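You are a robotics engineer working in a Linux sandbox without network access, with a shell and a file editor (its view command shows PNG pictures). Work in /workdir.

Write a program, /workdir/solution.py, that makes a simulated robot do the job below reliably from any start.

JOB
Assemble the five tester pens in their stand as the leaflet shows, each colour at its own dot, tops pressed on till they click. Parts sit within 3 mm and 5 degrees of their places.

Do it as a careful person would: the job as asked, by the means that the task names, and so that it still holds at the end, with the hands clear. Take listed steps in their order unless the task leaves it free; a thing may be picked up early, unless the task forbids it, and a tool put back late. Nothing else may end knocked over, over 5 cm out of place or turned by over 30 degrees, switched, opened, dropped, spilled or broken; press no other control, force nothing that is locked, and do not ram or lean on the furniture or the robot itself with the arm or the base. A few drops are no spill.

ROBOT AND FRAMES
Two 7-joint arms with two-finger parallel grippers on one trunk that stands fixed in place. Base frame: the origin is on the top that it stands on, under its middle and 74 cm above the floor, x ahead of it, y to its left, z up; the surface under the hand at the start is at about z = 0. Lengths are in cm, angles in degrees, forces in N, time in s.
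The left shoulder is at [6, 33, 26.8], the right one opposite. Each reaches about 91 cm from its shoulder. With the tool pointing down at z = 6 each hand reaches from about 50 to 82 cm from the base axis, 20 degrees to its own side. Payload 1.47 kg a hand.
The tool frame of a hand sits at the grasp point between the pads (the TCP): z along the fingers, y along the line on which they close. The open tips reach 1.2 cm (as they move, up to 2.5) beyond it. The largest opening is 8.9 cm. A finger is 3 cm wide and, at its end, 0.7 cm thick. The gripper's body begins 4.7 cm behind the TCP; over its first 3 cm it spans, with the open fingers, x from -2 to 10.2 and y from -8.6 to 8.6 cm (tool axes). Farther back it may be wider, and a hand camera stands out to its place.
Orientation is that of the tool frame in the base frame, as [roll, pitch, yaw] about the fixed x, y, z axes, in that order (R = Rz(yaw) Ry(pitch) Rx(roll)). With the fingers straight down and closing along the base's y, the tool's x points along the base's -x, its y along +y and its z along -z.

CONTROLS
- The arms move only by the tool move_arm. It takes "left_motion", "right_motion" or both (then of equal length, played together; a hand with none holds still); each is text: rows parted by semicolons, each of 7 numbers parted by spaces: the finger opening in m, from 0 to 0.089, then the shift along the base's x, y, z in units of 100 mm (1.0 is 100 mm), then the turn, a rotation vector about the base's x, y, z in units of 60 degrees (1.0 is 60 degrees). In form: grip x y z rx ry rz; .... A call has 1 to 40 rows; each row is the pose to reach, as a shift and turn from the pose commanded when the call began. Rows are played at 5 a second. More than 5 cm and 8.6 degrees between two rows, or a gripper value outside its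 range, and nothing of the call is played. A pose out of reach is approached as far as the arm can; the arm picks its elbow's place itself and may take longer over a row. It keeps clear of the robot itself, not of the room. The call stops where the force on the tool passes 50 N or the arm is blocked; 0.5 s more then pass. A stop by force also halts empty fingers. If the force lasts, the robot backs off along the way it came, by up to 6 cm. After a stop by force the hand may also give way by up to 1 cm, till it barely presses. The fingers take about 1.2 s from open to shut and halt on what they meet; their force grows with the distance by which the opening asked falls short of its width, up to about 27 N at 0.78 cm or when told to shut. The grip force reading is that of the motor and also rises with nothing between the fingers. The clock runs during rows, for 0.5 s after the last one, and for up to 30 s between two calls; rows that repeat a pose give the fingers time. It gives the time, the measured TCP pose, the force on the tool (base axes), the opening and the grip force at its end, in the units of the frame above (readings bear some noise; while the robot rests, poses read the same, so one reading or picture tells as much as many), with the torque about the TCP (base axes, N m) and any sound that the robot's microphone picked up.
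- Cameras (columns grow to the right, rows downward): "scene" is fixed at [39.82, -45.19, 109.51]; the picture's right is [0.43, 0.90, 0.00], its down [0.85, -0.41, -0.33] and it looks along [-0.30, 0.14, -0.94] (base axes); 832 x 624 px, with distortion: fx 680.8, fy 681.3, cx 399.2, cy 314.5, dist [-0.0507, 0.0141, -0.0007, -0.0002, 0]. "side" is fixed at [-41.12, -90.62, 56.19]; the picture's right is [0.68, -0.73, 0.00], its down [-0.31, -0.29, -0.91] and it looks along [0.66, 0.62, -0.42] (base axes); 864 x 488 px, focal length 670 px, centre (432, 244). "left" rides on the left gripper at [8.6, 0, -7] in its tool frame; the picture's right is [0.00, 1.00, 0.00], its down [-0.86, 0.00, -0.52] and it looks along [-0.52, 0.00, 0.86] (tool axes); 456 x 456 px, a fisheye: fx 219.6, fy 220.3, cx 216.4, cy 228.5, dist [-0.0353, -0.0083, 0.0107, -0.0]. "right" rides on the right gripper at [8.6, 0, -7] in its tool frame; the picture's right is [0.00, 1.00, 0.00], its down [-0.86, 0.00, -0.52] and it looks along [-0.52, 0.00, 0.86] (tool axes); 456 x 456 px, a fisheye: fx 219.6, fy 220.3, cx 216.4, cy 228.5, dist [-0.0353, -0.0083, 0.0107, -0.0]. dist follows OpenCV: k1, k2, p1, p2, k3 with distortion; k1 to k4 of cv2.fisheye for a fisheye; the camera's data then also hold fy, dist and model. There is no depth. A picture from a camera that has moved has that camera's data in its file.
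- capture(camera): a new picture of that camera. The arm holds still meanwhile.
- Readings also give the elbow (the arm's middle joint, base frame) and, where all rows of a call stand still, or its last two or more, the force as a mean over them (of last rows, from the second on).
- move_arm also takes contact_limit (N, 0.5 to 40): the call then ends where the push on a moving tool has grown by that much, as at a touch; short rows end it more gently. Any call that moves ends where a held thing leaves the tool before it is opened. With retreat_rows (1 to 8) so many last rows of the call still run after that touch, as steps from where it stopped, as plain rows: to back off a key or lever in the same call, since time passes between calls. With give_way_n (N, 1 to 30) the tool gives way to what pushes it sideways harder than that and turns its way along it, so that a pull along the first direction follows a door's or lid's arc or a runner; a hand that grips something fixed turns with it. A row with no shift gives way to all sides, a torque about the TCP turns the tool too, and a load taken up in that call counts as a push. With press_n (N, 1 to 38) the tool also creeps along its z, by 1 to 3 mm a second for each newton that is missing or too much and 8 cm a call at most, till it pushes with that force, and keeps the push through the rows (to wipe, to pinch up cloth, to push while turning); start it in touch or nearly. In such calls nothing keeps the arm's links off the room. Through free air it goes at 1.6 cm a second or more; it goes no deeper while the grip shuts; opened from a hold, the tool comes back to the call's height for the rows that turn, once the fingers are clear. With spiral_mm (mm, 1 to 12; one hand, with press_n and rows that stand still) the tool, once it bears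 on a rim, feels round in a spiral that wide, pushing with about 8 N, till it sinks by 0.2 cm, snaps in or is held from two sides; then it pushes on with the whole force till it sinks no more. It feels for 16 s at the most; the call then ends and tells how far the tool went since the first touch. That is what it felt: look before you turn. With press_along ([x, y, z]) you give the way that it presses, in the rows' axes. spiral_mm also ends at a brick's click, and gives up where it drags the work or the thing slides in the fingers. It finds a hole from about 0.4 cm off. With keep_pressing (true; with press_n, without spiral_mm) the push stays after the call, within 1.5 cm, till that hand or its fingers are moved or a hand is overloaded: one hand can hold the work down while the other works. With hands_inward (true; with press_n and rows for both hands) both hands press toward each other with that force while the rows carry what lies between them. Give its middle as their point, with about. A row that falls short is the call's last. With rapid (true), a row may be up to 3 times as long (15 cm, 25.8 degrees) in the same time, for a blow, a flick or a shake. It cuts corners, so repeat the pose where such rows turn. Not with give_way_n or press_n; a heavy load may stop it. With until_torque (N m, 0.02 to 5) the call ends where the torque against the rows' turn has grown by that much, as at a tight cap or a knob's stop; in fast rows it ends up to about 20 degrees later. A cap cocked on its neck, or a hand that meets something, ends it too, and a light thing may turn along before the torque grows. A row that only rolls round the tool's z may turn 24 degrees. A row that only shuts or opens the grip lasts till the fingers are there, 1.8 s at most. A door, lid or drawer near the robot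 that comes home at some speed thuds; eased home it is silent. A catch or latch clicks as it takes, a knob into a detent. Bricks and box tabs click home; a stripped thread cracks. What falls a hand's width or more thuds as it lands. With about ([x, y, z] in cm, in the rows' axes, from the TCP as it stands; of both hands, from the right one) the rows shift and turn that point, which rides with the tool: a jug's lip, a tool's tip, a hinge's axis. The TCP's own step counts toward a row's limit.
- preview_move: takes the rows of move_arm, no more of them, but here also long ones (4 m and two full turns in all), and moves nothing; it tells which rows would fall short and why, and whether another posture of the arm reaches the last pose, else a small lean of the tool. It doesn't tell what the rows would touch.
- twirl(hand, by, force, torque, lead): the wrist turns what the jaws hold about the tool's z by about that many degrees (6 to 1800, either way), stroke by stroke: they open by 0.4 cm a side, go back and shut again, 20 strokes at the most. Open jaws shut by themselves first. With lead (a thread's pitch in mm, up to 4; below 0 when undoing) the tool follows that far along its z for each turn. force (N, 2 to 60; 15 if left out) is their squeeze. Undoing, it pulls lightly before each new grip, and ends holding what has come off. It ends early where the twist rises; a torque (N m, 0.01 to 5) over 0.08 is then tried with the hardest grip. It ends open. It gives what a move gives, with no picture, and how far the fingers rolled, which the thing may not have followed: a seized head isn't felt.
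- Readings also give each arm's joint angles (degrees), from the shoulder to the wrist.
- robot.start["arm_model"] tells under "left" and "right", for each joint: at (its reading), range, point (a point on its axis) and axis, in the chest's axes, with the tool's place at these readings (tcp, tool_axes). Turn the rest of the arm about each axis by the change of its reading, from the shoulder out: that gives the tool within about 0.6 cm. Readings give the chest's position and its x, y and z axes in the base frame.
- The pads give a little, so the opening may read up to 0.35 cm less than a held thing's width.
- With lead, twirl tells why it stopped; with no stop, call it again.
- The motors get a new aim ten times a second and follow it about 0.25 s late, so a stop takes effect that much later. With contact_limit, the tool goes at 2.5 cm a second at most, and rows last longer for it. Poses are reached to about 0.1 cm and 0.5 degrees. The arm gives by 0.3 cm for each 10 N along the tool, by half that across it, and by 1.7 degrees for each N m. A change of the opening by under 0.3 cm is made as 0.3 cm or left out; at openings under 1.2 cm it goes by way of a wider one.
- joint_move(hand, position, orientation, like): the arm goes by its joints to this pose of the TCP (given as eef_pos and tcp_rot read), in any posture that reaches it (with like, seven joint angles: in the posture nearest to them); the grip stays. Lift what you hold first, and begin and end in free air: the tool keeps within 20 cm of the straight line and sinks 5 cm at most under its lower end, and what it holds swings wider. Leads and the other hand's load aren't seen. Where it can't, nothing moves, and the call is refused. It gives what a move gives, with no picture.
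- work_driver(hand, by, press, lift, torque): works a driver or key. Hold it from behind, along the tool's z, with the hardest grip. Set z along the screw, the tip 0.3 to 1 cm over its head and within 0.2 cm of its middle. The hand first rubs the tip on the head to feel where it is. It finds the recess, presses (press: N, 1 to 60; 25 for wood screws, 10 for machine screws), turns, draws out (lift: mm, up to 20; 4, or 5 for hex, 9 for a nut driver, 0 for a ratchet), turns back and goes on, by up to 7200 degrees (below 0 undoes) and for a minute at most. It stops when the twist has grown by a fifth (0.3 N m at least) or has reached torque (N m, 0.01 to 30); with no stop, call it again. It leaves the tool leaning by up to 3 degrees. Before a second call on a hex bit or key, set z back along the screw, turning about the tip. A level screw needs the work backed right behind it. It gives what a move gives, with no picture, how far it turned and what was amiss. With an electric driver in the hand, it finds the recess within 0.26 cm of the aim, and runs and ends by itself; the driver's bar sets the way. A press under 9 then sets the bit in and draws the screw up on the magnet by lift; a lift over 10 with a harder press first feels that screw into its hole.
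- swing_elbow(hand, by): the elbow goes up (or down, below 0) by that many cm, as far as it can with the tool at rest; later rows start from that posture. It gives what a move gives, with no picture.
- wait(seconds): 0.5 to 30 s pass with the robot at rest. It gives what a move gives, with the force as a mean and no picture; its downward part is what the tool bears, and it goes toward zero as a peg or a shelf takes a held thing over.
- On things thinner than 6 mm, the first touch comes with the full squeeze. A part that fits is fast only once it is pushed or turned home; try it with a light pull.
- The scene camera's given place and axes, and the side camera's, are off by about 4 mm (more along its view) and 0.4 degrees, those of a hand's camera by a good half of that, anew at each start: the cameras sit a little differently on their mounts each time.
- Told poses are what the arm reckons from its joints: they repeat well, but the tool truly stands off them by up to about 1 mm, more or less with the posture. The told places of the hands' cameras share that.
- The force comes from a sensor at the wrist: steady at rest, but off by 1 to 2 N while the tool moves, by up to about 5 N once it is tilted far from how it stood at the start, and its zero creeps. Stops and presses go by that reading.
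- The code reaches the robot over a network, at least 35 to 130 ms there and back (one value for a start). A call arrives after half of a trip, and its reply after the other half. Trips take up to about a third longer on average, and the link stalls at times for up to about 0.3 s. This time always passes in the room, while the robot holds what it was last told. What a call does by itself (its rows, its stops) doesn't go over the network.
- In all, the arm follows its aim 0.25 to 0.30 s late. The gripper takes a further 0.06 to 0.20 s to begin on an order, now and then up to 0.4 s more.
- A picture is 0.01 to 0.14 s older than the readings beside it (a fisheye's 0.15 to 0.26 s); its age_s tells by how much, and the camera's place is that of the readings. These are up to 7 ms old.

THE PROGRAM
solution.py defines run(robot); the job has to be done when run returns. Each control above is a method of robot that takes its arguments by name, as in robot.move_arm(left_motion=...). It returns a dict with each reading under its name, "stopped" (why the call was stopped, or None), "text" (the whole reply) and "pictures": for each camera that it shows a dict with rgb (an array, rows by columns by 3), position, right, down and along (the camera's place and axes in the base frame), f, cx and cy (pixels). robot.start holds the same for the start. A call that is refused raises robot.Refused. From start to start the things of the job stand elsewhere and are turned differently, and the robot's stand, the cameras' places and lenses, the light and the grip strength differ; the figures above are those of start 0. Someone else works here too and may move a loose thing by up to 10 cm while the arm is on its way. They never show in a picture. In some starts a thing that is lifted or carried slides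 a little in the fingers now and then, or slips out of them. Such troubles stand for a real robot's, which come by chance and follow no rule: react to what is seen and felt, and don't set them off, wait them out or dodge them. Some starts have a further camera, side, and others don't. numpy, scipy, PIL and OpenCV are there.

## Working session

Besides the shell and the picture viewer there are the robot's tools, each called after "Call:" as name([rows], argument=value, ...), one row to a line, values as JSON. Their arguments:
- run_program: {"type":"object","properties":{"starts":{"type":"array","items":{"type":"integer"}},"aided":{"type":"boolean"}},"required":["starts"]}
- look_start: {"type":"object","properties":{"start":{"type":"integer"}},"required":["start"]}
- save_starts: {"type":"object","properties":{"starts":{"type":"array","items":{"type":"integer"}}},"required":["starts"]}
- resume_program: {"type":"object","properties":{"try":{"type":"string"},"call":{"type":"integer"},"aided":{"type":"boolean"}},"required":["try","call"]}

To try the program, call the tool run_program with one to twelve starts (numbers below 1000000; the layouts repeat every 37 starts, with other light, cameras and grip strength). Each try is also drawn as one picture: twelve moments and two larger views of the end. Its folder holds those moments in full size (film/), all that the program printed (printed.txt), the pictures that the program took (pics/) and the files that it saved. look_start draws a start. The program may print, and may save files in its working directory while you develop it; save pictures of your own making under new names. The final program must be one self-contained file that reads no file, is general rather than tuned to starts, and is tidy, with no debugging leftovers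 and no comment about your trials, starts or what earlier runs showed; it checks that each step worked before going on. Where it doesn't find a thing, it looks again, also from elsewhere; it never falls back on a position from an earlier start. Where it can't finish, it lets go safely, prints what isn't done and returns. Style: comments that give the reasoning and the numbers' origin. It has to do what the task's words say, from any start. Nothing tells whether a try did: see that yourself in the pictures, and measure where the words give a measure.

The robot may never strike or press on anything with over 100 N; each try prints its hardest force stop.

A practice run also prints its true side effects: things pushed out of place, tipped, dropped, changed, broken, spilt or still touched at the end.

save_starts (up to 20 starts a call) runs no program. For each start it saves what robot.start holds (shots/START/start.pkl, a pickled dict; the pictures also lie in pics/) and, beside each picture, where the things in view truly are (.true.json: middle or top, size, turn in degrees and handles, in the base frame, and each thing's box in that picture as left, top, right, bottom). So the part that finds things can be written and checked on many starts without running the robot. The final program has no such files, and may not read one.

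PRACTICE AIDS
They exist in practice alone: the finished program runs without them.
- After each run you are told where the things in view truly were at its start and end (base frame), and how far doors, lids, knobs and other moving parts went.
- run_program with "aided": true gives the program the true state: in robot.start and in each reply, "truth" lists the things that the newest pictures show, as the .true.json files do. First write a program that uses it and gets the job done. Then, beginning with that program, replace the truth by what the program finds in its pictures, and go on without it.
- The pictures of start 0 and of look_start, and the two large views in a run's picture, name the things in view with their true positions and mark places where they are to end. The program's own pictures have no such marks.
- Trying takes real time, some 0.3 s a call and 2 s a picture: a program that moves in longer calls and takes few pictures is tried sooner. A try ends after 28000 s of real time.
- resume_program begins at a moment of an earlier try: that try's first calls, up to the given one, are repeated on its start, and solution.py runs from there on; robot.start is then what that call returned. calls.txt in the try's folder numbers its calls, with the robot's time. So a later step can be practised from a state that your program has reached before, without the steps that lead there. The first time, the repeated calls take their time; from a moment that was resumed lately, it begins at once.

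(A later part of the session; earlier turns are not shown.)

```bash
cd /workdir && cat src/60_seeing.py
```

```text
# ---------------------------------------------------------------- pictures

# What each refill takes from the red, green and blue behind it.
INKS = ((0.86, 0.9, 1), (1, 0.86, 0.26), (0.39, 0.9, 1), (1, 0.62, 0.97), (0.12, 0.54, 1))


def gripper_outline(position, R, opening):
    """Boxes that cover what the gripper hides from its own camera."""
    tip, boxes = finger_reach(opening), [((-1, 0, -9.2), (6.6, 12, 10))]
    for side in (-1, 1):
        boxes += [((0, side * (opening / 2 + 0.7), tip - 2.2), (3.2, 1.5, 4.6)),
                  ((0, side * (opening / 2 + 2.2), tip - 6.0), (3.4, 4.6, 4.6))]
    return [Box(position + R @ centre, R, size) for centre, size in boxes]


class View:
    """A hand camera's picture. `mount` corrects the told camera by a shift and a turn in its own axes,
    and `white` is the colour that the stand has in this camera."""

    def __init__(self, picture, gripper, mount, white):
        self.picture, self.gripper, self.white = picture, gripper, white
        told = np.column_stack([picture[name] for name in ('right', 'down', 'along')])
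        self.place = picture['position'] + told @ mount[:3]
        self.axes = told @ Rotation.from_rotvec(mount[3:], degrees=True).as_matrix()

    def retuned(self, mount, white):
        return View(self.picture, self.gripper, mount, white)

    def rgb(self):
        """With the colour cast taken out, and scaled so that the usual brightness is 1."""
        rgb = self.picture['rgb'] / self.white
        return (rgb / np.median(rgb[40:280, 100:340, 1])).astype(np.float32)

    def evidence(self):
        """For each colour a picture from 0 to 1. In log(red / green) and log(blue / green) the parts lie at: red
        (1.0, 0), orange (0.6, -0.6), green (-0.5, -0.5), blue (-0.3, 0.5); wood is at (0.26, -0.34) at most."""
        rgb = self.rgb
        red, blue = (np.log((rgb[..., k] + 0.05) / (rgb[..., 1] + 0.05)) for k in (0, 2))
        seen = {'red': ramp(np.minimum(red, red + blue), 0.25, 0.6),
                'green': ramp(np.minimum(-red, -blue), 0.1, 0.32),
                'blue': ramp(np.minimum(blue - red, 2 * blue), 0.2, 0.6)}
        seen['orange'] = ramp(np.minimum(red, -blue), 0.32, 0.46) * ramp(rgb[..., 0], 0.4, 0.6) * (1 - seen['red'])
        plain = 1 - np.max(list(seen.values()), 0)
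        around = self.background(31)
        seen['black'] = plain * ramp(rgb.max(2) / np.clip(around.max(2), 0.8, 1.1), 0.72, 0.45)
        seen['white'] = plain * ramp(rgb.min(2) / around.min(2), 1.1, 1.35)
        seen['wood'] = (red - blue) / 0.4
        # Each of the five colours, and a hole, is dark in at least one channel.
        seen['spot'] = ramp(rgb.min(2) / cv2.dilate(cv2.blur(rgb.min(2), (3, 3)), np.ones((17, 17))), 0.85, 0.45)
        return seen

    def inks(self):
        """The same for refills, which are so thin that what lies behind shows through: they are told by how much
        of that they take away in each channel."""
        taken = 1 - self.rgb / self.background(19)
        fits = np.exp((unit(taken) @ unit(INKS).T - 1) / 0.01) + 1e-30
        shares = fits / fits.sum(2, keepdims=True) * ramp(taken.max(2, keepdims=True), 0.15, 0.45)
        return dict(zip(COLOURS, np.moveaxis(shares, 2, 0).astype(np.float32).copy()))

    def background(self, size):
        return cv2.medianBlur(np.clip(self.rgb * 100, 1, 255).astype(np.uint8), size) / np.float32(100)

    def showing(self, colour, part=None):
        """A lying refill is lit from above, and so shows its own colour too."""
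        if not part or part.kind != 'refill':
            return self.evidence[colour]
        return self.inks[colour] if part.upright else np.maximum(self.inks[colour], self.evidence[colour])

    def project(self, points):
        lens, ray = self.picture, (points - self.place) @ self.axes
        across = np.hypot(ray[..., 0], ray[..., 1]) + 1e-9
        angle = np.arctan2(across, ray[..., 2])
        bent = angle * np.polyval([*lens['dist'][::-1], 1], angle ** 2)
        # The told centre counts from the corner of the first pixel, arrays from its middle.
        return ray[..., :2] * (bent / across)[..., None] * [lens['f'], lens['fy']] + [lens['cx'], lens['cy']] - 0.5

    def rays(self, pixels):
        lens = self.picture
        flat = (pixels + 0.5 - [lens['cx'], lens['cy']]) / [lens['f'], lens['fy']]
        angle = bent = np.linalg.norm(flat, axis=-1, keepdims=True)
        for _ in range(4):
            angle = bent / np.polyval([*lens['dist'][::-1], 1], angle ** 2)
        return np.concatenate([unit(flat) * np.sin(angle), np.cos(angle)], -1) @ self.axes.T

    def sample(self, image, points):
        pixels = self.project(points).astype(np.float32)
        flat = pixels.reshape(-1, pixels.shape[-2], 2)
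        return cv2.remap(image, flat, None, cv2.INTER_LINEAR).reshape(pixels.shape[:-1] + image.shape[2:])

    def sees(self, points, solids=()):
        """The lens is good out to 54 degrees from its axis."""
        rays = unit(points - self.place)
        visible = rays @ self.axes[:, 2] > np.cos(np.radians(54))
        for solid in [*self.gripper, *solids]:
            toward = solid.centre - self.place
            near = visible & (np.maximum(rays @ toward, 0) ** 2 > toward @ toward - solid.bound ** 2)
            if near.any():
                visible[near] = ~solid.hides(points[near], self.place)
        return visible


def chart(views, colour, points, solids=(), unseen=0.0, part=None):
    """The evidence for a colour at these points, from all views that see them; near ones count most."""
    total, weights = np.full(points.shape[:-1], unseen * 1e-12), np.full(points.shape[:-1], 1e-12)
    for view in views:
        weight = view.sees(points, solids) / np.sum((points - view.place) ** 2, -1) ** 2
        total += weight * view.sample(view.showing(colour, part), points)
        weights += weight
    return total / weights


def matches(image, points, pitch, size, pattern, yaws, count=1):
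    """The best places (score, point, yaw) of a pattern in a chart whose rows run along y. The pattern gives for
    points of its own frame where the chart should be high and where low; a perfect match scores 1."""
    high, low = pattern(Place([0, 0, 0], 0).grid(size / 2, size / 2, pitch))
    kernel, scores = (high / high.sum() - low / low.sum()).astype(np.float32), []
    for yaw in yaws:
        turned = cv2.warpAffine(kernel, cv2.getRotationMatrix2D([len(kernel) // 2] * 2, float(yaw), 1), kernel.shape)
        scores.append(cv2.filter2D(image.astype(np.float32), -1, turned))
    best, turns, found = np.max(scores, 0), np.argmax(scores, 0), []
    for _ in range(count):
        at = np.unravel_index(best.argmax(), best.shape)
        found.append((best[at], points[at], yaws[turns[at]]))
        best[np.linalg.norm(points - points[at], axis=-1) < size / 2] = -1
    return found


# ---------------------------------------------------------------- finding the stand and the board

def stand_pattern(points):
    apart = np.linalg.norm(points[..., None, :] - DISCS, axis=-1).min(-1)
    return apart < DISC_RADIUS, (apart > DISC_RADIUS + 0.3) & (np.abs(points) < STAND / 2 - 0.3).all(-1)


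def find_stand(views, around, reach):
    """The stand's rough place within `reach` of a point at the height of its top, or None."""
    points = Place(around, 0).grid(reach + 12, reach + 12, 0.2)
    image = chart(views, 'spot', points, unseen=0.4)
    score, point, yaw = matches(image, points, 0.2, 24, stand_pattern, np.arange(0, 360, 3))[0]
    if score < 0.4:
        return None
    # Turned half round, the pattern nearly fits again; the dots are the row that has colours.
    both = [Place(point, yaw), Place(Place(point, yaw).at(HOLES[2] + DOTS[2]), yaw + 180)]
    return max(both, key=lambda stand: dot_colours(views, stand)[:, 1:].sum())


def dot_colours(views, stand):
    """How much each dot looks like each colour."""
    points = np.array([Place(dot, 0).grid(0.3, 0.3, 0.15) for dot in stand.at(DOTS)])
    return np.column_stack([chart(views, colour, points).mean((1, 2)) for colour in COLOURS])


def disc_pixels(view, stand, solids):
    """The middles of the holes and dots that show plainly near where they should: {number: pixel}."""
    found = {}
    for number, centre in enumerate(stand.at(DISCS)):
        for _ in range(4):
            points = Place(centre, 0).grid(1.3, 1.3, 0.1)
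            rgb, apart = view.sample(view.rgb, points), np.linalg.norm(points - centre, axis=-1)
            ground = np.median(rgb[(apart > 1.05) & (apart < 1.3)], 0)
            contrast = ground - np.median(rgb[apart < 0.5], 0) + 1e-6
            share = ramp((ground - rgb) @ contrast / (contrast @ contrast), 0.25, 0.75) * (apart < 1.15) + 1e-9
            centre = np.tensordot(share, points, 2) / share.sum()
        radius = np.sqrt(share.sum() / np.pi) * 0.1
        if (abs(radius - DISC_RADIUS) < 0.12 and (contrast > 0.4 * ground).any()
                and view.sees(points[apart < 1.0], solids).all()):
            found[number] = view.project(centre)
    return found


def disc_errors(views, pixels, stand):
    """In units of 0.2 px, which is how well a disc's middle is found."""
    return np.concatenate([(view.project(stand.at(DISCS[k])) - pixel) / 0.2
                           for view, found in zip(views, pixels) for k, pixel in found.items()])


def calibrate(views, stand):
    """The camera's mount and the stand's place that fit views from several sides, or None.
    The mount is expected within 0.3 cm and 0.3 degrees of what is told."""
    pixels = []
    for view in views:
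        rough = find_stand([view], stand.origin, 3)
        pixels.append(disc_pixels(view, rough, ()) if rough and rough.axes[:, 0] @ stand.axes[:, 0] > 0 else {})
    if sum(len(found) >= 7 for found in pixels) < 3:
        return None

    def errors(x):
        mounted = [view.retuned(x[:6], view.white) for view in views]
        return np.append(disc_errors(mounted, pixels, stand.moved(x[6:])), x[:6] / 0.3)

    fit = least_squares(errors, np.zeros(10), loss='soft_l1', f_scale=2)
    return (fit.x[:6], stand.moved(fit.x[6:])) if np.median(np.abs(fit.fun)) < 2 else None


def stand_white(views, stand):
    points = stand.grid(3, 11, 0.3)
    return np.median(np.vstack([view.sample(view.picture['rgb'], points)[view.sees(points)] for view in views]), 0)


def locate_stand(view, kit, rough, solids):
    """The stand's exact place near a rough one, from one calibrated view. None unless three discs show there,
    two of them dots of the right colours."""
    pixels = rough and disc_pixels(view, rough, solids)
    if not pixels or len(pixels) < 3:
        return None
    fit = least_squares(lambda x: disc_errors([view], [pixels], rough.moved(np.insert(x, 2, 0))), np.zeros(3),
                        loss='soft_l1', f_scale=2)
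    stand = rough.moved(np.insert(fit.x, 2, 0))
    colours = dot_colours([view], stand)[range(5), [COLOURS.index(colour) for colour in kit.order]]
    return stand if np.count_nonzero(colours > 0.4) >= 2 and np.median(np.abs(fit.fun)) < 4 else None


def board_pattern(points):
    outside = Box([0, 0, 0], np.eye(3), BOARD).distance(points)
    wood = clearance([Box([x, y, 0], np.eye(3), size) for (x, y, _), size in WOOD], points[..., None, :], 0)
    return (outside > 0.5) & (outside < 1.5) | (wood < -0.3), (outside < -0.3) & (wood > 1)


def find_board(views, stand):
    """The board's rough place, or None: a grey plate on a wooden table, with wooden pieces on it."""
    points = Place(stand.origin - (STAND[2] - 1) * UP, 0).grid(55, 55, 0.4)
    image = np.clip(chart(views, 'wood', points, unseen=0.5), 0, 1)
    score, point, yaw = matches(image, points, 0.4, 82, board_pattern, np.arange(0, 360, 2))[0]
    return Place(point - UP, yaw) if score > 0.5 else None


def refine_board(views, kit):
    """Moves the board's model onto the edges between wood and grey. Only edges whose side face is turned away
    from the camera are used, as those are true outlines."""
    for reach in (1.2, 0.8, 0.5, 0.5):
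        rows, offsets = [], []
        for box in [kit.plate] + kit.wood:
            for k, sign in itertools.product((0, 1), (-1, 1)):
                normal, half = sign * box.axes[:, k], box.half[1 - k] - 0.3
                edge = (box.centre + box.half[2] * UP + box.half[k] * normal
                        + np.outer(np.linspace(-half, half, int(half) + 4), box.axes[:, 1 - k]))
                across = edge[:, None] + np.outer(np.linspace(-reach, reach, 15), normal) + 0.02 * UP
                for view in views:
                    wood = view.sample(view.evidence['wood'], across)
                    inner, outer = wood[:, :3].mean(1), wood[:, -3:].mean(1)
                    good = ((np.abs(inner - outer) > 0.6) & view.sees(across, kit.solids).all(1)
                            & (unit(view.place - edge) @ normal < 0.05))
                    # Edges count less from afar, where a pixel and the arm's own errors are larger.
                    weight = 20 / np.linalg.norm(edge[good] - view.place, axis=1)
                    inside = ramp(wood[good], outer[good, None], inner[good, None]).mean(1)
                    swing = np.radians(np.cross(edge[good] - kit.board.origin, normal)[:, 2])
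                    rows.append(weight[:, None] * np.column_stack([np.tile(normal[:2], (len(swing), 1)), swing]))
                    offsets.append(weight * (inside - 0.5) * 2 * reach * 15 / 14)
        rows, offsets = np.vstack(rows), np.concatenate(offsets)
        fit = least_squares(lambda x: np.append(rows @ x - offsets, 0.2 * x), np.zeros(3), loss='soft_l1', f_scale=0.1)
        kit.board = kit.board.moved(np.insert(fit.x, 2, 0))
    return np.count_nonzero(np.abs(fit.fun) < 0.15)


# ---------------------------------------------------------------- finding parts

# Scores (see settle) of parts that are there run from 0.55 up, and lie near 0.9 in the open. Holes stay below 0.45;
# a shaded face of the wood can reach 0.7 in a single slanting view.
FOUND, SURELY_FOUND = 0.48, 0.75


def silhouette(part, eye, rays, start, blur):
    """How far the part, from `start` along it, covers each ray with its colour and with its white end."""
    cos, toward = rays @ part.axis, part.tip - eye
    sin = np.sqrt(np.maximum(1 - cos ** 2, 1e-6))
    aside = np.abs(rays @ np.cross(part.axis, toward)) / sin
    along = (rays @ toward * cos - part.axis @ toward) / sin
    covers = []
    for a, b, radius in SHAPES[part.kind]:
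        bulge = np.abs(cos) * np.sqrt(np.maximum(radius ** 2 - aside ** 2, 0))
        inside = np.minimum(radius - aside, bulge + np.minimum(along - max(a, start) * sin, b * sin - along))
        covers.append(ramp(inside, -blur, blur) * (b > start))
    white, coloured = covers.pop(), np.max(covers, 0)
    return (np.where(cos < 0, np.minimum(coloured, 1 - white), coloured),
            np.where(cos < 0, white, np.minimum(white, 1 - coloured)))


class Window:
    """The pixels of a view around a part that nothing hides."""

    def __init__(self, view, part, solids, margin):
        self.view = view
        along = np.linspace(0, part.length, int(3 * part.length))
        free = along[clearance(solids, part.at(along)[:, None], 0) > 0] if part.upright else along
        self.start = free[0] if len(free) else 0.0
        spine = part.at(along[along >= self.start])
        distance = np.linalg.norm(spine - view.place, axis=1)
        self.pixel = distance.mean() / view.picture['f']
        mask, pixels = np.zeros(view.rgb.shape[:2], np.uint8), view.project(spine).round().astype(int)
        for pixel, far in zip(pixels, distance):
            cv2.circle(mask, pixel.tolist(), int((part.radius + margin) * view.picture['f'] / max(far, 5)) + 1, 1, -1)
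        rays = view.rays(np.column_stack([columns, rows]))
        depth = distance[np.argmax(rays @ unit(spine - view.place).T, 1)] - 2 * part.radius
        keep = view.sees(view.place + rays * depth[:, None], solids)
        self.rays, self.shown = rays[keep], keep.sum() / max(len(keep), 1)
        self.colour = view.showing(part.colour, part)[rows, columns][keep]
        self.white = view.evidence['white'][rows, columns][keep]

    def cover(self, part, blur=0.0):
        return silhouette(part, self.view.place, self.rays, self.start, max(blur, self.pixel))


def windows(views, part, solids, margin):
    """Of the views that show a fair share of the part, the three that show it best."""
    found = [Window(view, part, solids, margin) for view in views if view.sees(part.at([0, part.length / 2])).any()]
    return sorted((w for w in found if w.shown > 0.35), key=lambda w: w.pixel / w.shown)[:3]


def likeness(views, part, solids):
    """How well the pictures bear the part out: the overlap (0 to 1) of its outline with its colour, plus up to
    a quarter for a white end that is white. None where no picture shows the place."""
    sums = np.zeros(4)
    for window in windows(views, part, solids, 0.5):
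        coloured, white = window.cover(part)
        sums += [np.minimum(coloured, window.colour).sum(), np.maximum(coloured, window.colour).sum(),
                 white @ window.white, white.sum()]
    return sums[0] / sums[1] + 0.25 * sums[2] / (sums[3] + 1) if sums[1] > 10 else None


def fit_part(views, part, solids, spread, axes=np.eye(3)):
    """Moves the part's outline onto its colour. `spread` is how far it may be off, as three shifts and three turns
    in the given axes (0 where it can't). Neighbouring pixels err together, so each is given little weight."""
    spread, first = np.asarray(spread, float), part
    free, x = np.diag(spread)[spread > 0], np.zeros(np.count_nonzero(spread))
    for margin, blur in ((0.9, 0.4), (0.5, 0.0)):
        near = windows(views, part, solids, margin)

        def errors(x):
            moved = first.moved(x @ free, first.centre, axes)
            return np.concatenate([x] + [(w.cover(moved, blur)[0] - w.colour) * 0.5 for w in near])

        x = least_squares(errors, x, xtol=1e-3, ftol=1e-3, max_nfev=15).x
        part = first.moved(x @ free, first.centre, axes)
    return part


def clutter(views, part, kit):
    """What to take off a lying part's score, as folds, print and other things may look much like it: the share of
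    the ground round it that is neither the board nor bare table, or a fifth among the stand's dots."""
    ground = Place(part.centre - part.radius * UP, bearing(part.axis)).grid(part.length / 2 + 2, 2.5, 0.25)
    table = ramp(chart(views, 'wood', ground, unseen=1), 0.4, 0.7)
    bare = np.maximum(table, kit.plate.distance(ground * [1, 1, 0]) < 0.6)
    beside = clearance(part.solids(), ground[..., None, :], 0) > 0.5
    return 0.2 if part.centre[2] > kit.stand.origin[2] else 1 - bare[beside].mean()


def settle(views, part, kit, solids):
    """Fits a part that stands or lies, and gives its score with it. A lying one is tried both ways round. A top may
    also have landed on end on the board or the table, which is rare and so has to fit better by 0.1."""
    if part.upright:
        part = fit_part(views, part, solids, (0.12, 0.12, 0, 0, 0, 0))
        return likeness(views, part, solids) or 0, part
    fits, coloured = [], (SHAPES[part.kind][0][0] + SHAPES[part.kind][-1][0]) / 2
    for fit in (part, kit.lying(*part.key, part.at(2 * coloured - part.length / 2), bearing(-part.axis))):
        for _ in range(2):
            fit = fit_part(views, fit, solids, (1, 1, 0, 0, 0, 20))
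            fit = kit.lying(*part.key, fit.centre, bearing(fit.axis))
        fits.append((likeness(views, fit, solids) or 0, fit))
    score, part = max(fits, key=lambda found: found[0])
    doubt, floor = clutter(views, part, kit), kit.floor(part.centre)
    if part.kind == 'top' and floor < kit.board.origin[2] + 0.1:
        fit = fit_part(views, part.placed([*part.centre[:2], floor], UP), solids, (1, 1, 0, 0, 0, 0))
        fits.append(((likeness(views, fit, solids) or 0) - 0.1, fit))
        score, part = max(fits, key=lambda found: found[0])
    return score - doubt, part


def propped(views, part, solids):
    """The part as it lies on top of others, if views from both sides plainly put it higher; else as it is."""
    fits = [fit_part(views, part.placed(part.tip + rise * UP, part.axis), solids, (1, 0.3, 0.3, 3, 15, 0),
                     tool_axes(part.axis, UP)) for rise in (0.6, 1.2, 1.8)]
    scores = [likeness(views, fit, solids) or 0 for fit in fits]
    best = fits[np.argmax(scores)]
    plain = max(scores) > max(FOUND, (likeness(views, part, solids) or 0) + 0.1)
    return best if plain and best.centre[2] > part.centre[2] + 0.5 else part


def lying_guesses(views, kind, colour, kit):
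    """Where the colour forms a bar of the part's size on the board or the table."""
    part = Part(kind, colour, [0, 0, 0], [1, 0, 0])
    begins, ends = SHAPES[kind][0][0], SHAPES[kind][-1][0]
    ahead = np.array([view.place + 0.3 * view.place[2] * view.axes[:, 2] for view in views])
    points = Place((ahead.max(0) + ahead.min(0)) / 2, 0).grid(*np.ptp(ahead, axis=0)[:2] / 2 + 20, 0.15)
    points[..., 2] = kit.floor(points) + part.radius + 0.05
    image = chart(views, colour, points, kit.walls, part=part)

    def bar(own):
        outside = np.maximum(np.abs(own[..., 0]) - (ends - begins) / 2, np.abs(own[..., 1]) - part.radius)
        return outside < 0, (outside > 0.15) & (outside < 0.7)

    found = matches(image, points, 0.15, ends + 1.6, bar, np.arange(0, 180, 5 if ends > 5 else 12), 5)
    return [kit.lying(kind, colour, point + heading(yaw) * (part.length - begins - ends) / 2, yaw)
            for score, point, yaw in found if score > 0.2]
```

```bash
cd /workdir && cat src/50_holds.py src/80_handling.py
```

```text
# ---------------------------------------------------------------- ways to hold a part

# Holds with the pads on the part's sides, from which it can be fitted. The fingers lean from square to its axis
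# (0 degrees) toward its upper end (90); their leading corner lies `along` the axis and `depth` past it. A lying
# part has to be stood up, and a lean near 45 shares that quarter turn between taking and fitting.
# Each row: lean, along, depth, cost (how much less sure it is than the best).
SQUARE = {('barrel', False): ((40, 6.9, 1.1, 0), (35, 6.5, 1.0, 0.1), (30, 7.3, 1.0, 0.1), (40, 11.3, 1.2, 0.5),
                              (40, 7.0, 0.48, 2), (25, 7.4, 0.48, 2), (10, 7.7, 0.48, 2)),
          ('barrel', True): ((90, 9.6, 1.5, 0), (70, 10.0, 1.1, 0.5), (50, 10.6, 1.1, 1)),
          ('refill', False): ((30, 10.2, 0.22, 0), (22, 10.4, 0.22, 0.2), (0, 11.5, 0.22, 0)),
          ('refill', True): ((90, 9.1, 1.5, 0), (70, 9.5, 1.0, 0.7), (50, 9.9, 0.9, 1.5)),
          ('top', False): ((30, 2.5, 0.55, 0), (38, 2.3, 0.55, 0.2), (45, 2.3, 0.55, 0.5), (22, 2.8, 0.55, 0.2),
                           (0, 3.9, 0.55, 0.3)),
          ('top', True): ((90, 1.4, 1.5, 0), (75, 1.9, 1.1, 0.5), (60, 2.4, 1.1, 1))}
# Gaps below the first figure rule a pose out; the second covers what seeing and moving are commonly off by.
LEAST_GAP, GOOD_GAP = 0.12, 0.4
# Among lying parts the fingers come down to 0.1 cm over the floor. Leaning ones need less room there.
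FLOOR_GAP = 0.1
LEANS = np.outer((1, -1), (0.1, 10, 18, 25, 32, 40)).ravel()


class Hold:
    """A tool pose at a part, with the opening to come with and the one at which the fingers should meet it.
    Holds of one `style` have the part in the same place in the hand."""

    def __init__(self, part, position, R, opening, width, cost, style=None):
        self.part, self.position, self.R = part, position, R
        self.opening, self.width, self.cost, self.style = opening, width, cost, style

    held = property(lambda self: self.gripped(self.part.in_tool(self.position, self.R), self.width))

    @staticmethod
    def gripped(part, width):
        """The pads centre a part (tool frame) and, unless they hold it from end to end, turn it square to them."""
        axis = part.axis if width > 2 else unit(part.axis * [1, 0, 1])
        return part.placed(part.centre * [1, 0, 1] - axis * part.length / 2, axis)

    def following(self, part):
        """The same hold on the part as it is seen to lie now."""
        swing = turn(UP, bearing(part.axis) - bearing(self.part.axis))
        position = part.centre + swing @ (self.position - self.part.centre)
        return Hold(part, position, swing @ self.R, self.opening, self.width, self.cost, self.style)

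    def resembles(self, other):
        """Within 1.5 cm and 25 degrees."""
        return np.linalg.norm(self.position - other.position) < 1.5 and np.sum(self.R * other.R) > 2.81


def square_holds(part):
    width = 2 * part.radius
    if part.upright:
        normals = [unit(np.cross(part.axis, heading(a))) for a in range(0, 360, 15)]
    else:
        normals = [unit(UP - part.axis * part.axis[2])]
    holds = []
    for (lean, along, depth, cost), flip in itertools.product(SQUARE[part.kind, part.upright], (1, -1)):
        c, s = np.cos(np.radians(lean)), np.sin(np.radians(lean))
        for normal in normals:
            R = tool_axes(-c * normal - s * part.axis, flip * (c * part.axis - s * normal))
            position = part.at(along) - depth * normal - R @ [1.5 * flip, 0, finger_reach(width)]
            holds.append(Hold(part, position, R, width + 1.0, width, cost, (lean, along, flip)))
    return holds


def on_corner(corner, yaw, lean, opening):
    """Tool poses with the fingers' low corners about these points, leaning by `lean` toward the heading `yaw`.
    A negative lean does the same with the hand turned half round."""
    side = np.where(np.signbit(lean), -1, 1)[:, None]
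    c, s = np.cos(np.radians(lean))[:, None], np.abs(np.sin(np.radians(lean)))[:, None]
    z, x = -c * UP - s * heading(yaw), side * (c * heading(yaw) - s * UP)
    return corner - 1.5 * side * x - finger_reach(opening)[:, None] * z, np.stack([x, np.cross(z, x), z], -1)


def on_pad(along, lean, height):
    """How far inside a leaning pad's edges a point lies, at this height over its low corner and this far along
    the way it leans."""
    lean = np.radians(np.abs(lean))
    return np.minimum(along + np.minimum(height / np.tan(lean), 3 * np.cos(lean)), height * np.tan(lean) - along)


def loose_holds(part):
    """Holds that are only good for lifting a lying part out of a corner. The fingers may close at any slant to
    its axis: it then turns between the pads until they meet its sides, or it is held from end to end."""
    yaw, lean, middle = (v.ravel() for v in np.meshgrid(np.arange(0, 360, 5), LEANS, np.arange(-3, 1, 0.1)))
    along, across = heading(yaw) @ part.outline().T + middle[:, None], heading(yaw + 90) @ part.outline().T
    slant = np.degrees(np.arcsin(np.abs(heading(yaw + 90) @ part.axis).clip(0, 1)))
    depth = part.radius - FLOOR_GAP
    inside, centred = on_pad(along, lean[:, None], depth), on_pad(middle, lean, depth)
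    # Its middle should meet the pads, the more so the more it has to turn. At a steep slant both far corners must too.
    corners = np.minimum(*(np.where(v > v.max(1, keepdims=True) - 0.12, inside, -1).max(1) for v in (across, -across)))
    margin = np.where(slant > 40, np.minimum(corners, centred), centred + 0.5 - slant / 45)
    passed = on_pad(along, lean[:, None], 2 * depth) > -0.3
    low, high = np.where(passed, across, 0).min(1), np.where(passed, across, 0).max(1)
    width = np.minimum(np.where(slant > 70, high - low, 2 * part.radius), WIDEST)
    corner = part.centre + heading(yaw + 90) * (low + high)[:, None] / 2 - heading(yaw) * middle[:, None] - depth * UP
    position, R = on_corner(corner, yaw, lean, width)
    # The pads' front edge should also be 0.4 cm past its axis, or it may be squeezed out.
    bite = depth * np.cos(np.radians(lean)) + middle * np.sin(np.radians(np.abs(lean)))
    cost = (np.abs(lean) / 40 + np.minimum(slant / 45, 0.3 + (90 - slant) / 30) + 3 * np.maximum(0, 0.9 - margin)
            + 8 * np.maximum(0, 0.42 - bite) + 4 * (margin < 0.3))
    return [Hold(part, position[k], R[k], high[k] - low[k] + 0.7, width[k], cost[k], (yaw[k] // 30, lean[k]))
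            for k in np.nonzero((margin > -0.2) & (high - low + 0.7 < WIDEST))[0]]


def pad_pushes(point, way, depth):
    """Tool poses that push along the way with one finger's pad, whose low corner is `depth` under the point.
    The other finger goes ahead: beyond what is pushed or, with the hand tilted back, over it."""
    holds = []
    for (opening, tilt), side in itertools.product(((8.5, 14), (5.0, 24), (8.5, 0), (5.5, 0), (5.5, -20)), (90, -90)):
        lean, middle = (v.ravel() for v in np.meshgrid(LEANS, np.arange(-3, 1, 0.15)))
        yaw, lifted = np.full(len(lean), bearing(way) + side), turn(np.cross(way, UP), tilt)
        position, R = on_corner(unit(way) * opening / 2, yaw, lean, np.full(len(lean), opening))
        corner = point - heading(yaw) * middle[:, None] + (0.7 * np.sin(np.radians(max(tilt, 0))) - depth) * UP
        margin = on_pad(middle, lean, depth)
        cost = np.abs(lean) / 40 + abs(tilt) / 30 + 2 * np.maximum(0, 1.2 - margin)
        holds += [Hold(None, corner[k] + lifted @ position[k], lifted @ R[k], opening, opening, cost[k],
                       (opening, tilt, side, lean[k])) for k in np.nonzero(margin > 0.2)[0]]
    return holds


def edge_pushes(point, way, depth):
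    """Tool poses that push with the narrow side of the shut fingers. A part slips off that more easily than off a pad,
    but the hand is slimmer this way and can tilt aside, to pass between the pens and the leaflet."""
    holds, lean = [], np.array([0.1, -0.1, 18, -18])
    position, R = on_corner(0, np.full(4, bearing(way)), lean, np.zeros(4))
    for tilt, aside, k in itertools.product((0, 12, -12, 19, -19, 26, -26), np.arange(-2, 3) * 0.4, range(4)):
        corner = point + aside * np.cross(UP, unit(way)) + (0.7 * np.sin(np.radians(abs(tilt))) - depth) * UP
        tilted, cost = turn(way, tilt), abs(lean[k]) / 40 + abs(tilt) / 30 + 2 * abs(aside)
        holds.append(Hold(None, corner + tilted @ position[k], tilted @ R[k], 0, 0, cost, (tilt, lean[k])))
    return holds


def gripper_gaps(positions, R, openings, widths, solids):
    """The least gap from the gripper to the solids, as it comes down from above and closes, for each pose."""
    finger = np.vstack([FINGER_POINTS, KNUCKLE_BALLS])
    tips = finger[finger[:, 2] == 0]
    palm = PALM_BALLS + [0, 0, 0, 0.4]
    gaps, live = np.full(len(R), 9.0), np.arange(len(R))
    for shape, opening, rise in ((tips, openings, 0), (tips, widths, 0), (palm, None, 0), (finger, openings, 0),
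                                 (finger, widths, 0), (finger, openings, 1.5), (finger, openings, 4), (palm, None, 4)):
        if not len(live):
            break
        balls = shape if opening is None else both_fingers(shape, opening[live])
        points = placed(balls, positions[live] + rise * UP, R[live])
        middle = points.mean((0, 1))
        span = np.linalg.norm(points - middle, axis=-1).max() + balls[..., 3].max()
        near = [solid for solid in solids if solid.distance(middle) < span + 1]
        gaps[live] = np.minimum(gaps[live], clearance(near, points, balls[..., 3]))
        live = live[gaps[live] > LEAST_GAP]
    return gaps


def clear_holds(holds, solids, shifts=(0,)):
    """Those of the holds that keep clear of the solids at each of the shifts, the narrow ones at a higher cost,
    best first."""
    if not holds:
        return []
    positions, *rest = (np.array([getattr(hold, name) for hold in holds])
                        for name in ('position', 'R', 'opening', 'width'))
    gaps = np.min([gripper_gaps(positions + shift, *rest, solids + FEET) for shift in shifts], 0)
    for hold, gap in zip(holds, gaps):
        hold.cost += 8 * max(0, GOOD_GAP - gap) + 0.5 * max(0, 1 - gap)
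    return sorted((hold for hold, gap in zip(holds, gaps) if gap > LEAST_GAP), key=lambda hold: hold.cost)


def by_style(holds):
    styles = {}
    for hold in holds:
        styles.setdefault(hold.style, []).append(hold)
    return list(styles.values())


def standing_holds(held, tip, width):
    """Tool poses that stand the held part (tool frame) upright with its tip there, one for each 6 degrees."""
    part = held.placed(tip, UP)
    own = tool_axes(held.axis, [0, 1, 0])
    turns = [tool_axes(UP, heading(a)) @ own.T for a in range(0, 360, 6)]
    return [Hold(part, tip - R @ held.tip, R, width + 0.8, width, 0) for R in turns]


def lying_holds(held, R, kit, spot, width):
    """Tool poses that lay the held part flat on the spot, tilted as by R, one for each 15 degrees. A part that was
    taken loosely may sit 1.3 cm off along its axis, so it is better if both its ends have that much room."""
    holds = []
    for yaw in range(0, 360, 15):
        part, turned = kit.lying(*held.key, spot, yaw), turn(UP, yaw - bearing(R @ held.axis)) @ R
        cost = 3 * max(0, 0.5 - clearance(kit.walls, part.at(np.array([-1.3, part.length + 1.3])), 0))
        if abs(part.axis[2]) < 0.05:
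            holds.append(Hold(part, part.centre - turned @ held.centre, turned, width + 1.0, width, cost, (*spot, yaw)))
    return holds
# ---------------------------------------------------------------- reaching, taking and moving parts

HOVER = 8.0
# How far each part's tip is taken past its rim: a barrel until its shoulder meets the hole's edge, a refill until
# the fingers are 0.5 cm over the barrel, a top by the length of its spigot.
DEPTH = {'barrel': 1.8, 'refill': 8.6, 'top': 0.8}
# The cost of a place from which a part can't be fitted. Some chance is added, so that it doesn't come to lie at
# the same one over and over.
NO_PROSPECT = 25


class Option(collections.namedtuple('Option', 'cost hand hold q')):
    """A hand's posture above a hold."""

    @property
    def effort(self):
        """The cost with the way there, and with the other arm's way to its rest."""
        return self.cost + np.linalg.norm(self.q - self.hand.q) / 150 + 1.5 * (not self.hand.other.parked)


def easiest(options):
    return min(options, key=lambda option: option.effort, default=None)


class Handling(Bench):
    """`aimed` are the holds gone to in the present step, and `shunned` those of steps that failed. `prospects` keeps
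    for the present step what it would cost to fit a part from each place that it might be laid at."""

    def __init__(self, robot):
        super().__init__(robot)
        self.aimed, self.shunned, self.prospects, self.taken = [], [], {}, None
        self.laid_out, self.slides = set(), 0

    def options(self, hands, holds, rise, solids, way=None):
        """The postures from which a hand can come down by `rise` to one of the holds, and go on along the way."""
        found, shifts = [], [rise * UP, np.zeros(3)] + ([] if way is None else [way])
        for hand in hands if holds else ():
            positions, R = np.array([hold.position + shifts for hold in holds]), np.array([hold.R for hold in holds])
            q, cost = hand.postures(positions, R, PALM_BALLS, solids, seeds=np.clip(200 // len(holds), 8, 40))
            cost += [[hold.cost + 1.5 * sum(map(hold.resembles, self.shunned))] for hold in holds]
            found += [Option(cost[i, j], hand, holds[i], q[i, j]) for i, j in zip(*np.nonzero(np.isfinite(cost)))]
        return found

    def visit(self, option, what):
        """Brings the option's hand above its hold."""
        if option is None:
            raise Trouble('no hand gets to the ' + what)
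        _, hand, hold, q = option
        self.aimed.append(hold)
        if not hand.held:
            hand.set_opening(hold.opening)
        self.go(hand, q)
        self.check_grip(hand)
        return hand, hold

    def fittings(self, hand, held, width):
        """The options for bringing the held part to full depth in its place."""
        kind, colour = held.key
        solids = self.obstacles(held.key, *self.fitted.intersection(pen(colour)))
        holds = standing_holds(held, self.kit.hole(colour) + (RIM[kind] - DEPTH[kind]) * UP, width)
        return self.options([hand], clear_holds(holds, solids), DEPTH[kind] + 5, solids)

    def placing(self, hand, held, R, width):
        """The best option for laying the held part on a free spot, or None. It may end a little off, so spots away
        from walls are better, and what counts most is that it can be taken for fitting as it then lies."""
        handiest, best = [], None
        for spot in self.kit.spots():
            holds = lying_holds(held, R, self.kit, spot, width)
            if holds and set(self.loose_near(spot, held.length + 2)) <= {held.key}:
                solids = self.around(holds[0].part, held.key)
                narrow = max(0, 5 - clearance(self.kit.walls, (spot + UP)[None], 0))
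                options = [option._replace(cost=option.cost + narrow)
                           for option in self.options([hand], clear_holds(holds, solids), HOVER, solids)]
                handiest += filter(None, (easiest(o for o in options if o.hold is hold) for hold in holds))
        for option in sorted(handiest, key=lambda option: option.effort):
            # A prospect of 4 is good enough to stop looking.
            if best and option.effort + 4 > best.effort:
                break
            part, place = option.hold.part, option.hold.style
            if place not in self.prospects:
                then = self.plan(part, square_holds(part), self.on_to_stand)
                self.prospects[place] = then.cost if then else NO_PROSPECT + hand.random.uniform(0, 4)
            best = easiest(filter(None, (best, option._replace(cost=option.cost + self.prospects[place]))))
        return best

    def on_to_stand(self, starts):
        """Adds to options that hold a part alike what it costs to go on and fit it."""
        hand, hold, q = starts[0].hand, starts[0].hold, np.array([start.q for start in starts])
        onward = np.min([np.full(len(q), np.inf)] + [end.cost + np.linalg.norm(q - end.q, axis=1) / 150
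                                                     for end in self.fittings(hand, hold.held, hold.width)], 0)
        return [start._replace(cost=start.cost + more) for start, more in zip(starts, onward)]

    def on_to_spot(self, starts):
        """The easiest of the options if its part can be laid down, and dearer if that leads no further."""
        start = easiest(starts)
        end = self.placing(start.hand, start.hold.held, start.hold.R, start.hold.width)
        return [start._replace(cost=start.cost + 12 * (end.cost > NO_PROSPECT))] if end else []

    def plan(self, part, holds, onward, bound=np.inf):
        """The best option for taking the part and going onward with it at an effort below the bound, or None."""
        solids, best = self.around(part, part.key), None
        hands = sorted(self.hands, key=lambda hand: hand.parked)
        for hand, group in itertools.product(hands, by_style(clear_holds(holds, solids))):
            bound = best.effort if best else bound
            if Option(group[0].cost, hand, None, hand.q).effort < bound:
                starts = [start for start in self.options([hand], group[:24], HOVER, solids) if start.effort < bound]
                best = easiest(start for start in starts and onward(starts) if start.effort < bound) or best
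        return best

    def lower(self, hand, hold):
        """Comes down to the hold, the last 2 cm slowly and ready to stop at a touch."""
        hand.reach(hold.position + 2 * UP, hold.R, contact_limit=6)
        hand.aim(np.zeros(3), hold.position + 2 * UP)
        hand.shift(hold.position - hand.position, step=0.4, contact_limit=4)
        if hand.position[2] > hold.position[2] + 0.25:
            raise Trouble('the fingers met something on their way down')

    def take(self, option, loosely=False):
        """Takes and lifts the option's part. It is looked at once more first, as it may have been moved meanwhile;
        after two setbacks it has been inspected from elsewhere, and that counts for more."""
        hand, hold = self.visit(option, option.hold.part.name)
        part = self.glance(hand, hold.part) or self.setbacks[hold.part.key] >= 2 and hold.part
        if not part:
            raise Trouble('the %s is not where it was' % hold.part.name)
        self.taken = hold = hold.following(part)
        self.unsure.update(set(self.loose_near(part.centre, 5)) if part.kind == 'top' else ())
        self.lower(hand, hold)
        if part.kind == 'refill' and not part.upright:
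            # It is so thin that the fingertips have to touch what it lies on.
            hand.shift(-0.2 * UP, step=0.05, contact_limit=1.5)
        held = part.in_tool(hand.position, hand.R)
        # The full squeeze comes at 0.78 cm under the part's width.
        hand.set_opening(0 if loosely else max(hold.width - 0.9, 0))
        least, most = (0.3, part.length + 0.4) if loosely else (hold.width - 0.35, hold.width + 0.3)
        if not least < hand.width < most:
            width = hand.width
            hand.set_opening(hold.opening)
            raise Trouble('the fingers closed to %.1f cm on the %s' % (width, part.name))
        hand.grip, hand.heard = (0.55 if loosely else hand.width), ''
        del self.parts[part.key]
        # A move ends early if the part turns between the pads.
        lifted = hand.position + HOVER * UP
        for _ in range(3):
            if not hand.shift(lifted - hand.position)['stopped']:
                break
        hand.held = hold.gripped(held, hand.width)
        self.check_grip(hand)

    def check_grip(self, hand):
        if hand.held and hand.width < hand.grip - 0.25:
            part, hand.held = hand.load, None
            self.last_seen[part.key] = part.centre
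            self.unsure.update(self.loose_near(part.centre, 8))
            raise Trouble('the %s slipped from the fingers' % part.name)

    def let_go(self, hand, part, opening, rise):
        hand.set_opening(opening)
        hand.held, self.parts[part.key] = None, part
        hand.shift(rise * UP)

    def set_down(self, option):
        """Lowers the held part to the option's hold until it touches, and leaves it there."""
        hand, hold = self.visit(option, 'place for the part that it holds')
        hand.reach(hold.position + 5 * UP, hold.R, contact_limit=6)
        hand.aim(np.zeros(3), hold.position + 5 * UP)
        hand.shift(hold.position - 0.1 * UP - hand.position, step=0.3, contact_limit=2.5)
        self.unsure.add(hold.part.key)
        self.let_go(hand, hold.part, max(hold.opening, hand.width + 0.6), HOVER)

    def put_back(self, hand):
        self.set_down(easiest(self.options([hand], [self.taken], HOVER, self.around(self.taken.part))))

    def lay_down(self, hand):
        self.set_down(self.placing(hand, hand.held, self.taken.R, hand.width))

    def move_out(self, key, bound):
        """Lifts a lying part out of a corner and lays it where it can be taken properly."""
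        part = self.parts[key]
        option = not part.upright and self.plan(part, loose_holds(part), self.on_to_spot, bound)
        if option:
            self.take(option, loosely=True)
            self.lay_down(option.hand)
            self.laid_out.add(key)
        return bool(option)

    def pushes(self, holds, way, solids, staying):
        """The options for these pushes: clear of all solids at first, and of those `staying` along the way."""
        holds = clear_holds(clear_holds(holds, solids), staying, np.outer((0.33, 0.67, 1), way))
        return self.options(self.hands, [group[0] for group in by_style(holds)], HOVER, solids, way)

    def push(self, option, way, force):
        """Gives how far the hand got."""
        hand, hold = self.visit(option, 'place to push at')
        self.lower(hand, hold)
        hand.shift(way, step=0.3, contact_limit=force)
        gone = (hand.position - hold.position) @ unit(way)
        # Arm and fingers have given way by about 0.05 cm for each newton, and have to come free before they rise.
        hand.shift(-(0.1 + 0.05 * force) * unit(way))
        hand.reach(hand.position + HOVER * UP, hand.R, contact_limit=8)
        return gone

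    def sweep(self, key, poses):
        """Pushes parts that lie too close to each other and to the walls toward a place with room for the fingers,
        1 cm beyond one's ends and 2.8 cm to its sides. It goes 6 cm at a time, since they turn and roll on the way."""
        keys, steps, ways = self.loose_near(self.parts[key].centre, 7), np.arange(2, 24, 0.5), {}
        parts = [self.parts[key] for key in keys]
        # Beside the pens and the robot it is the palm that needs room, 1.7 and 3 cm more than the fingers.
        pens = self.kit.stand.box(-STAND[2] * UP, STAND + [3.4, -2, 0])
        for last, direction in itertools.product(parts, heading(self.kit.board.yaw + np.arange(4) * 90)):
            ahead = [part for part in parts if (part.centre - last.centre) @ direction > -0.5
                     and abs(np.cross(part.centre - last.centre, direction)[2]) < 2.8]
            cores = np.array([part.at(np.linspace(1.8, part.length - 1.8, 4)) for part in ahead])
            cores = cores + np.multiply.outer(steps, direction)[:, None, None]
            room = clearance(self.kit.walls + FEET, cores, 0)
            blocked = (room < [part.radius - 0.25 for part in ahead]).any(1)
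            room = np.min([room, clearance([pens], cores, 0), clearance(MAST + FEET, cores, 3)], 0)
            cost = 0.15 * steps + 4 * np.maximum(0, 2.8 - room.max(1)) + 99 * np.cumsum(blocked)
            if cost.min() < 6:
                way = direction * (min(steps[cost.argmin()], 6) + GOOD_GAP)
                point = last.centre - direction * (max(last.radius, *last.outline() @ -direction) + GOOD_GAP)
                option = easiest(self.pushes(poses(point, way, last.radius - FLOOR_GAP), way, self.around(last),
                                             self.around(last, *(part.key for part in ahead))))
                if option:
                    ways[option.effort + 3 * cost.min()] = option, way, ahead
        if not ways:
            return False
        option, way, ahead = ways[min(ways)]
        self.unsure.update(keys)
        gone = self.push(option, way, 4)
        for part in ahead:
            self.parts[part.key] = part.placed(part.tip + unit(way) * max(gone - GOOD_GAP, 0), part.axis)
        if gone < 1.5:
            raise Trouble('the parts jammed')
        return True

    def slide_board(self, key, within, pushes):
        """Close to its own feet the robot can hardly bring its hands down. A part on the board within so many cm
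        of one is brought out by pushing the board away at the refills' block, unless that has been done so often.
        The board may end 5 cm out of place, so each push is kept short enough to leave it within 4.5 cm."""
        centre, block = self.parts[key].centre, self.kit.wood[1]
        outward = min(((centre - foot.centre) * [1, 1, 0] for foot in FEET), key=np.linalg.norm)
        if self.slides >= pushes or np.linalg.norm(outward) > within or self.kit.plate.distance(centre) > 1:
            return False
        staying = [self.kit.holder] + self.room + [solid for key in self.fitted for solid in self.parts[key].solids()]
        moved = self.kit.board.origin - self.board_home
        for direction in sorted(heading(self.kit.board.yaw + np.array([0, 90, -90])), key=lambda d: -d @ outward)[:2]:
            far = np.sqrt(max(4.5 ** 2 - np.cross(moved, direction)[2] ** 2, 0)) - moved @ direction
            way = direction * (min(far, 4) + 0.6)
            point = block.centre + (block.half[2] - 0.8) * UP
            point -= direction * (np.abs(direction @ block.axes) @ block.half + 0.6)
            option = far > 1 and easiest(self.pushes(pad_pushes(point, way, 0.8), way, self.obstacles(), staying))
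            if option:
                self.doubtful, self.slides = True, self.slides + 1
                self.push(option, way, 15)
                return True
        return False
```

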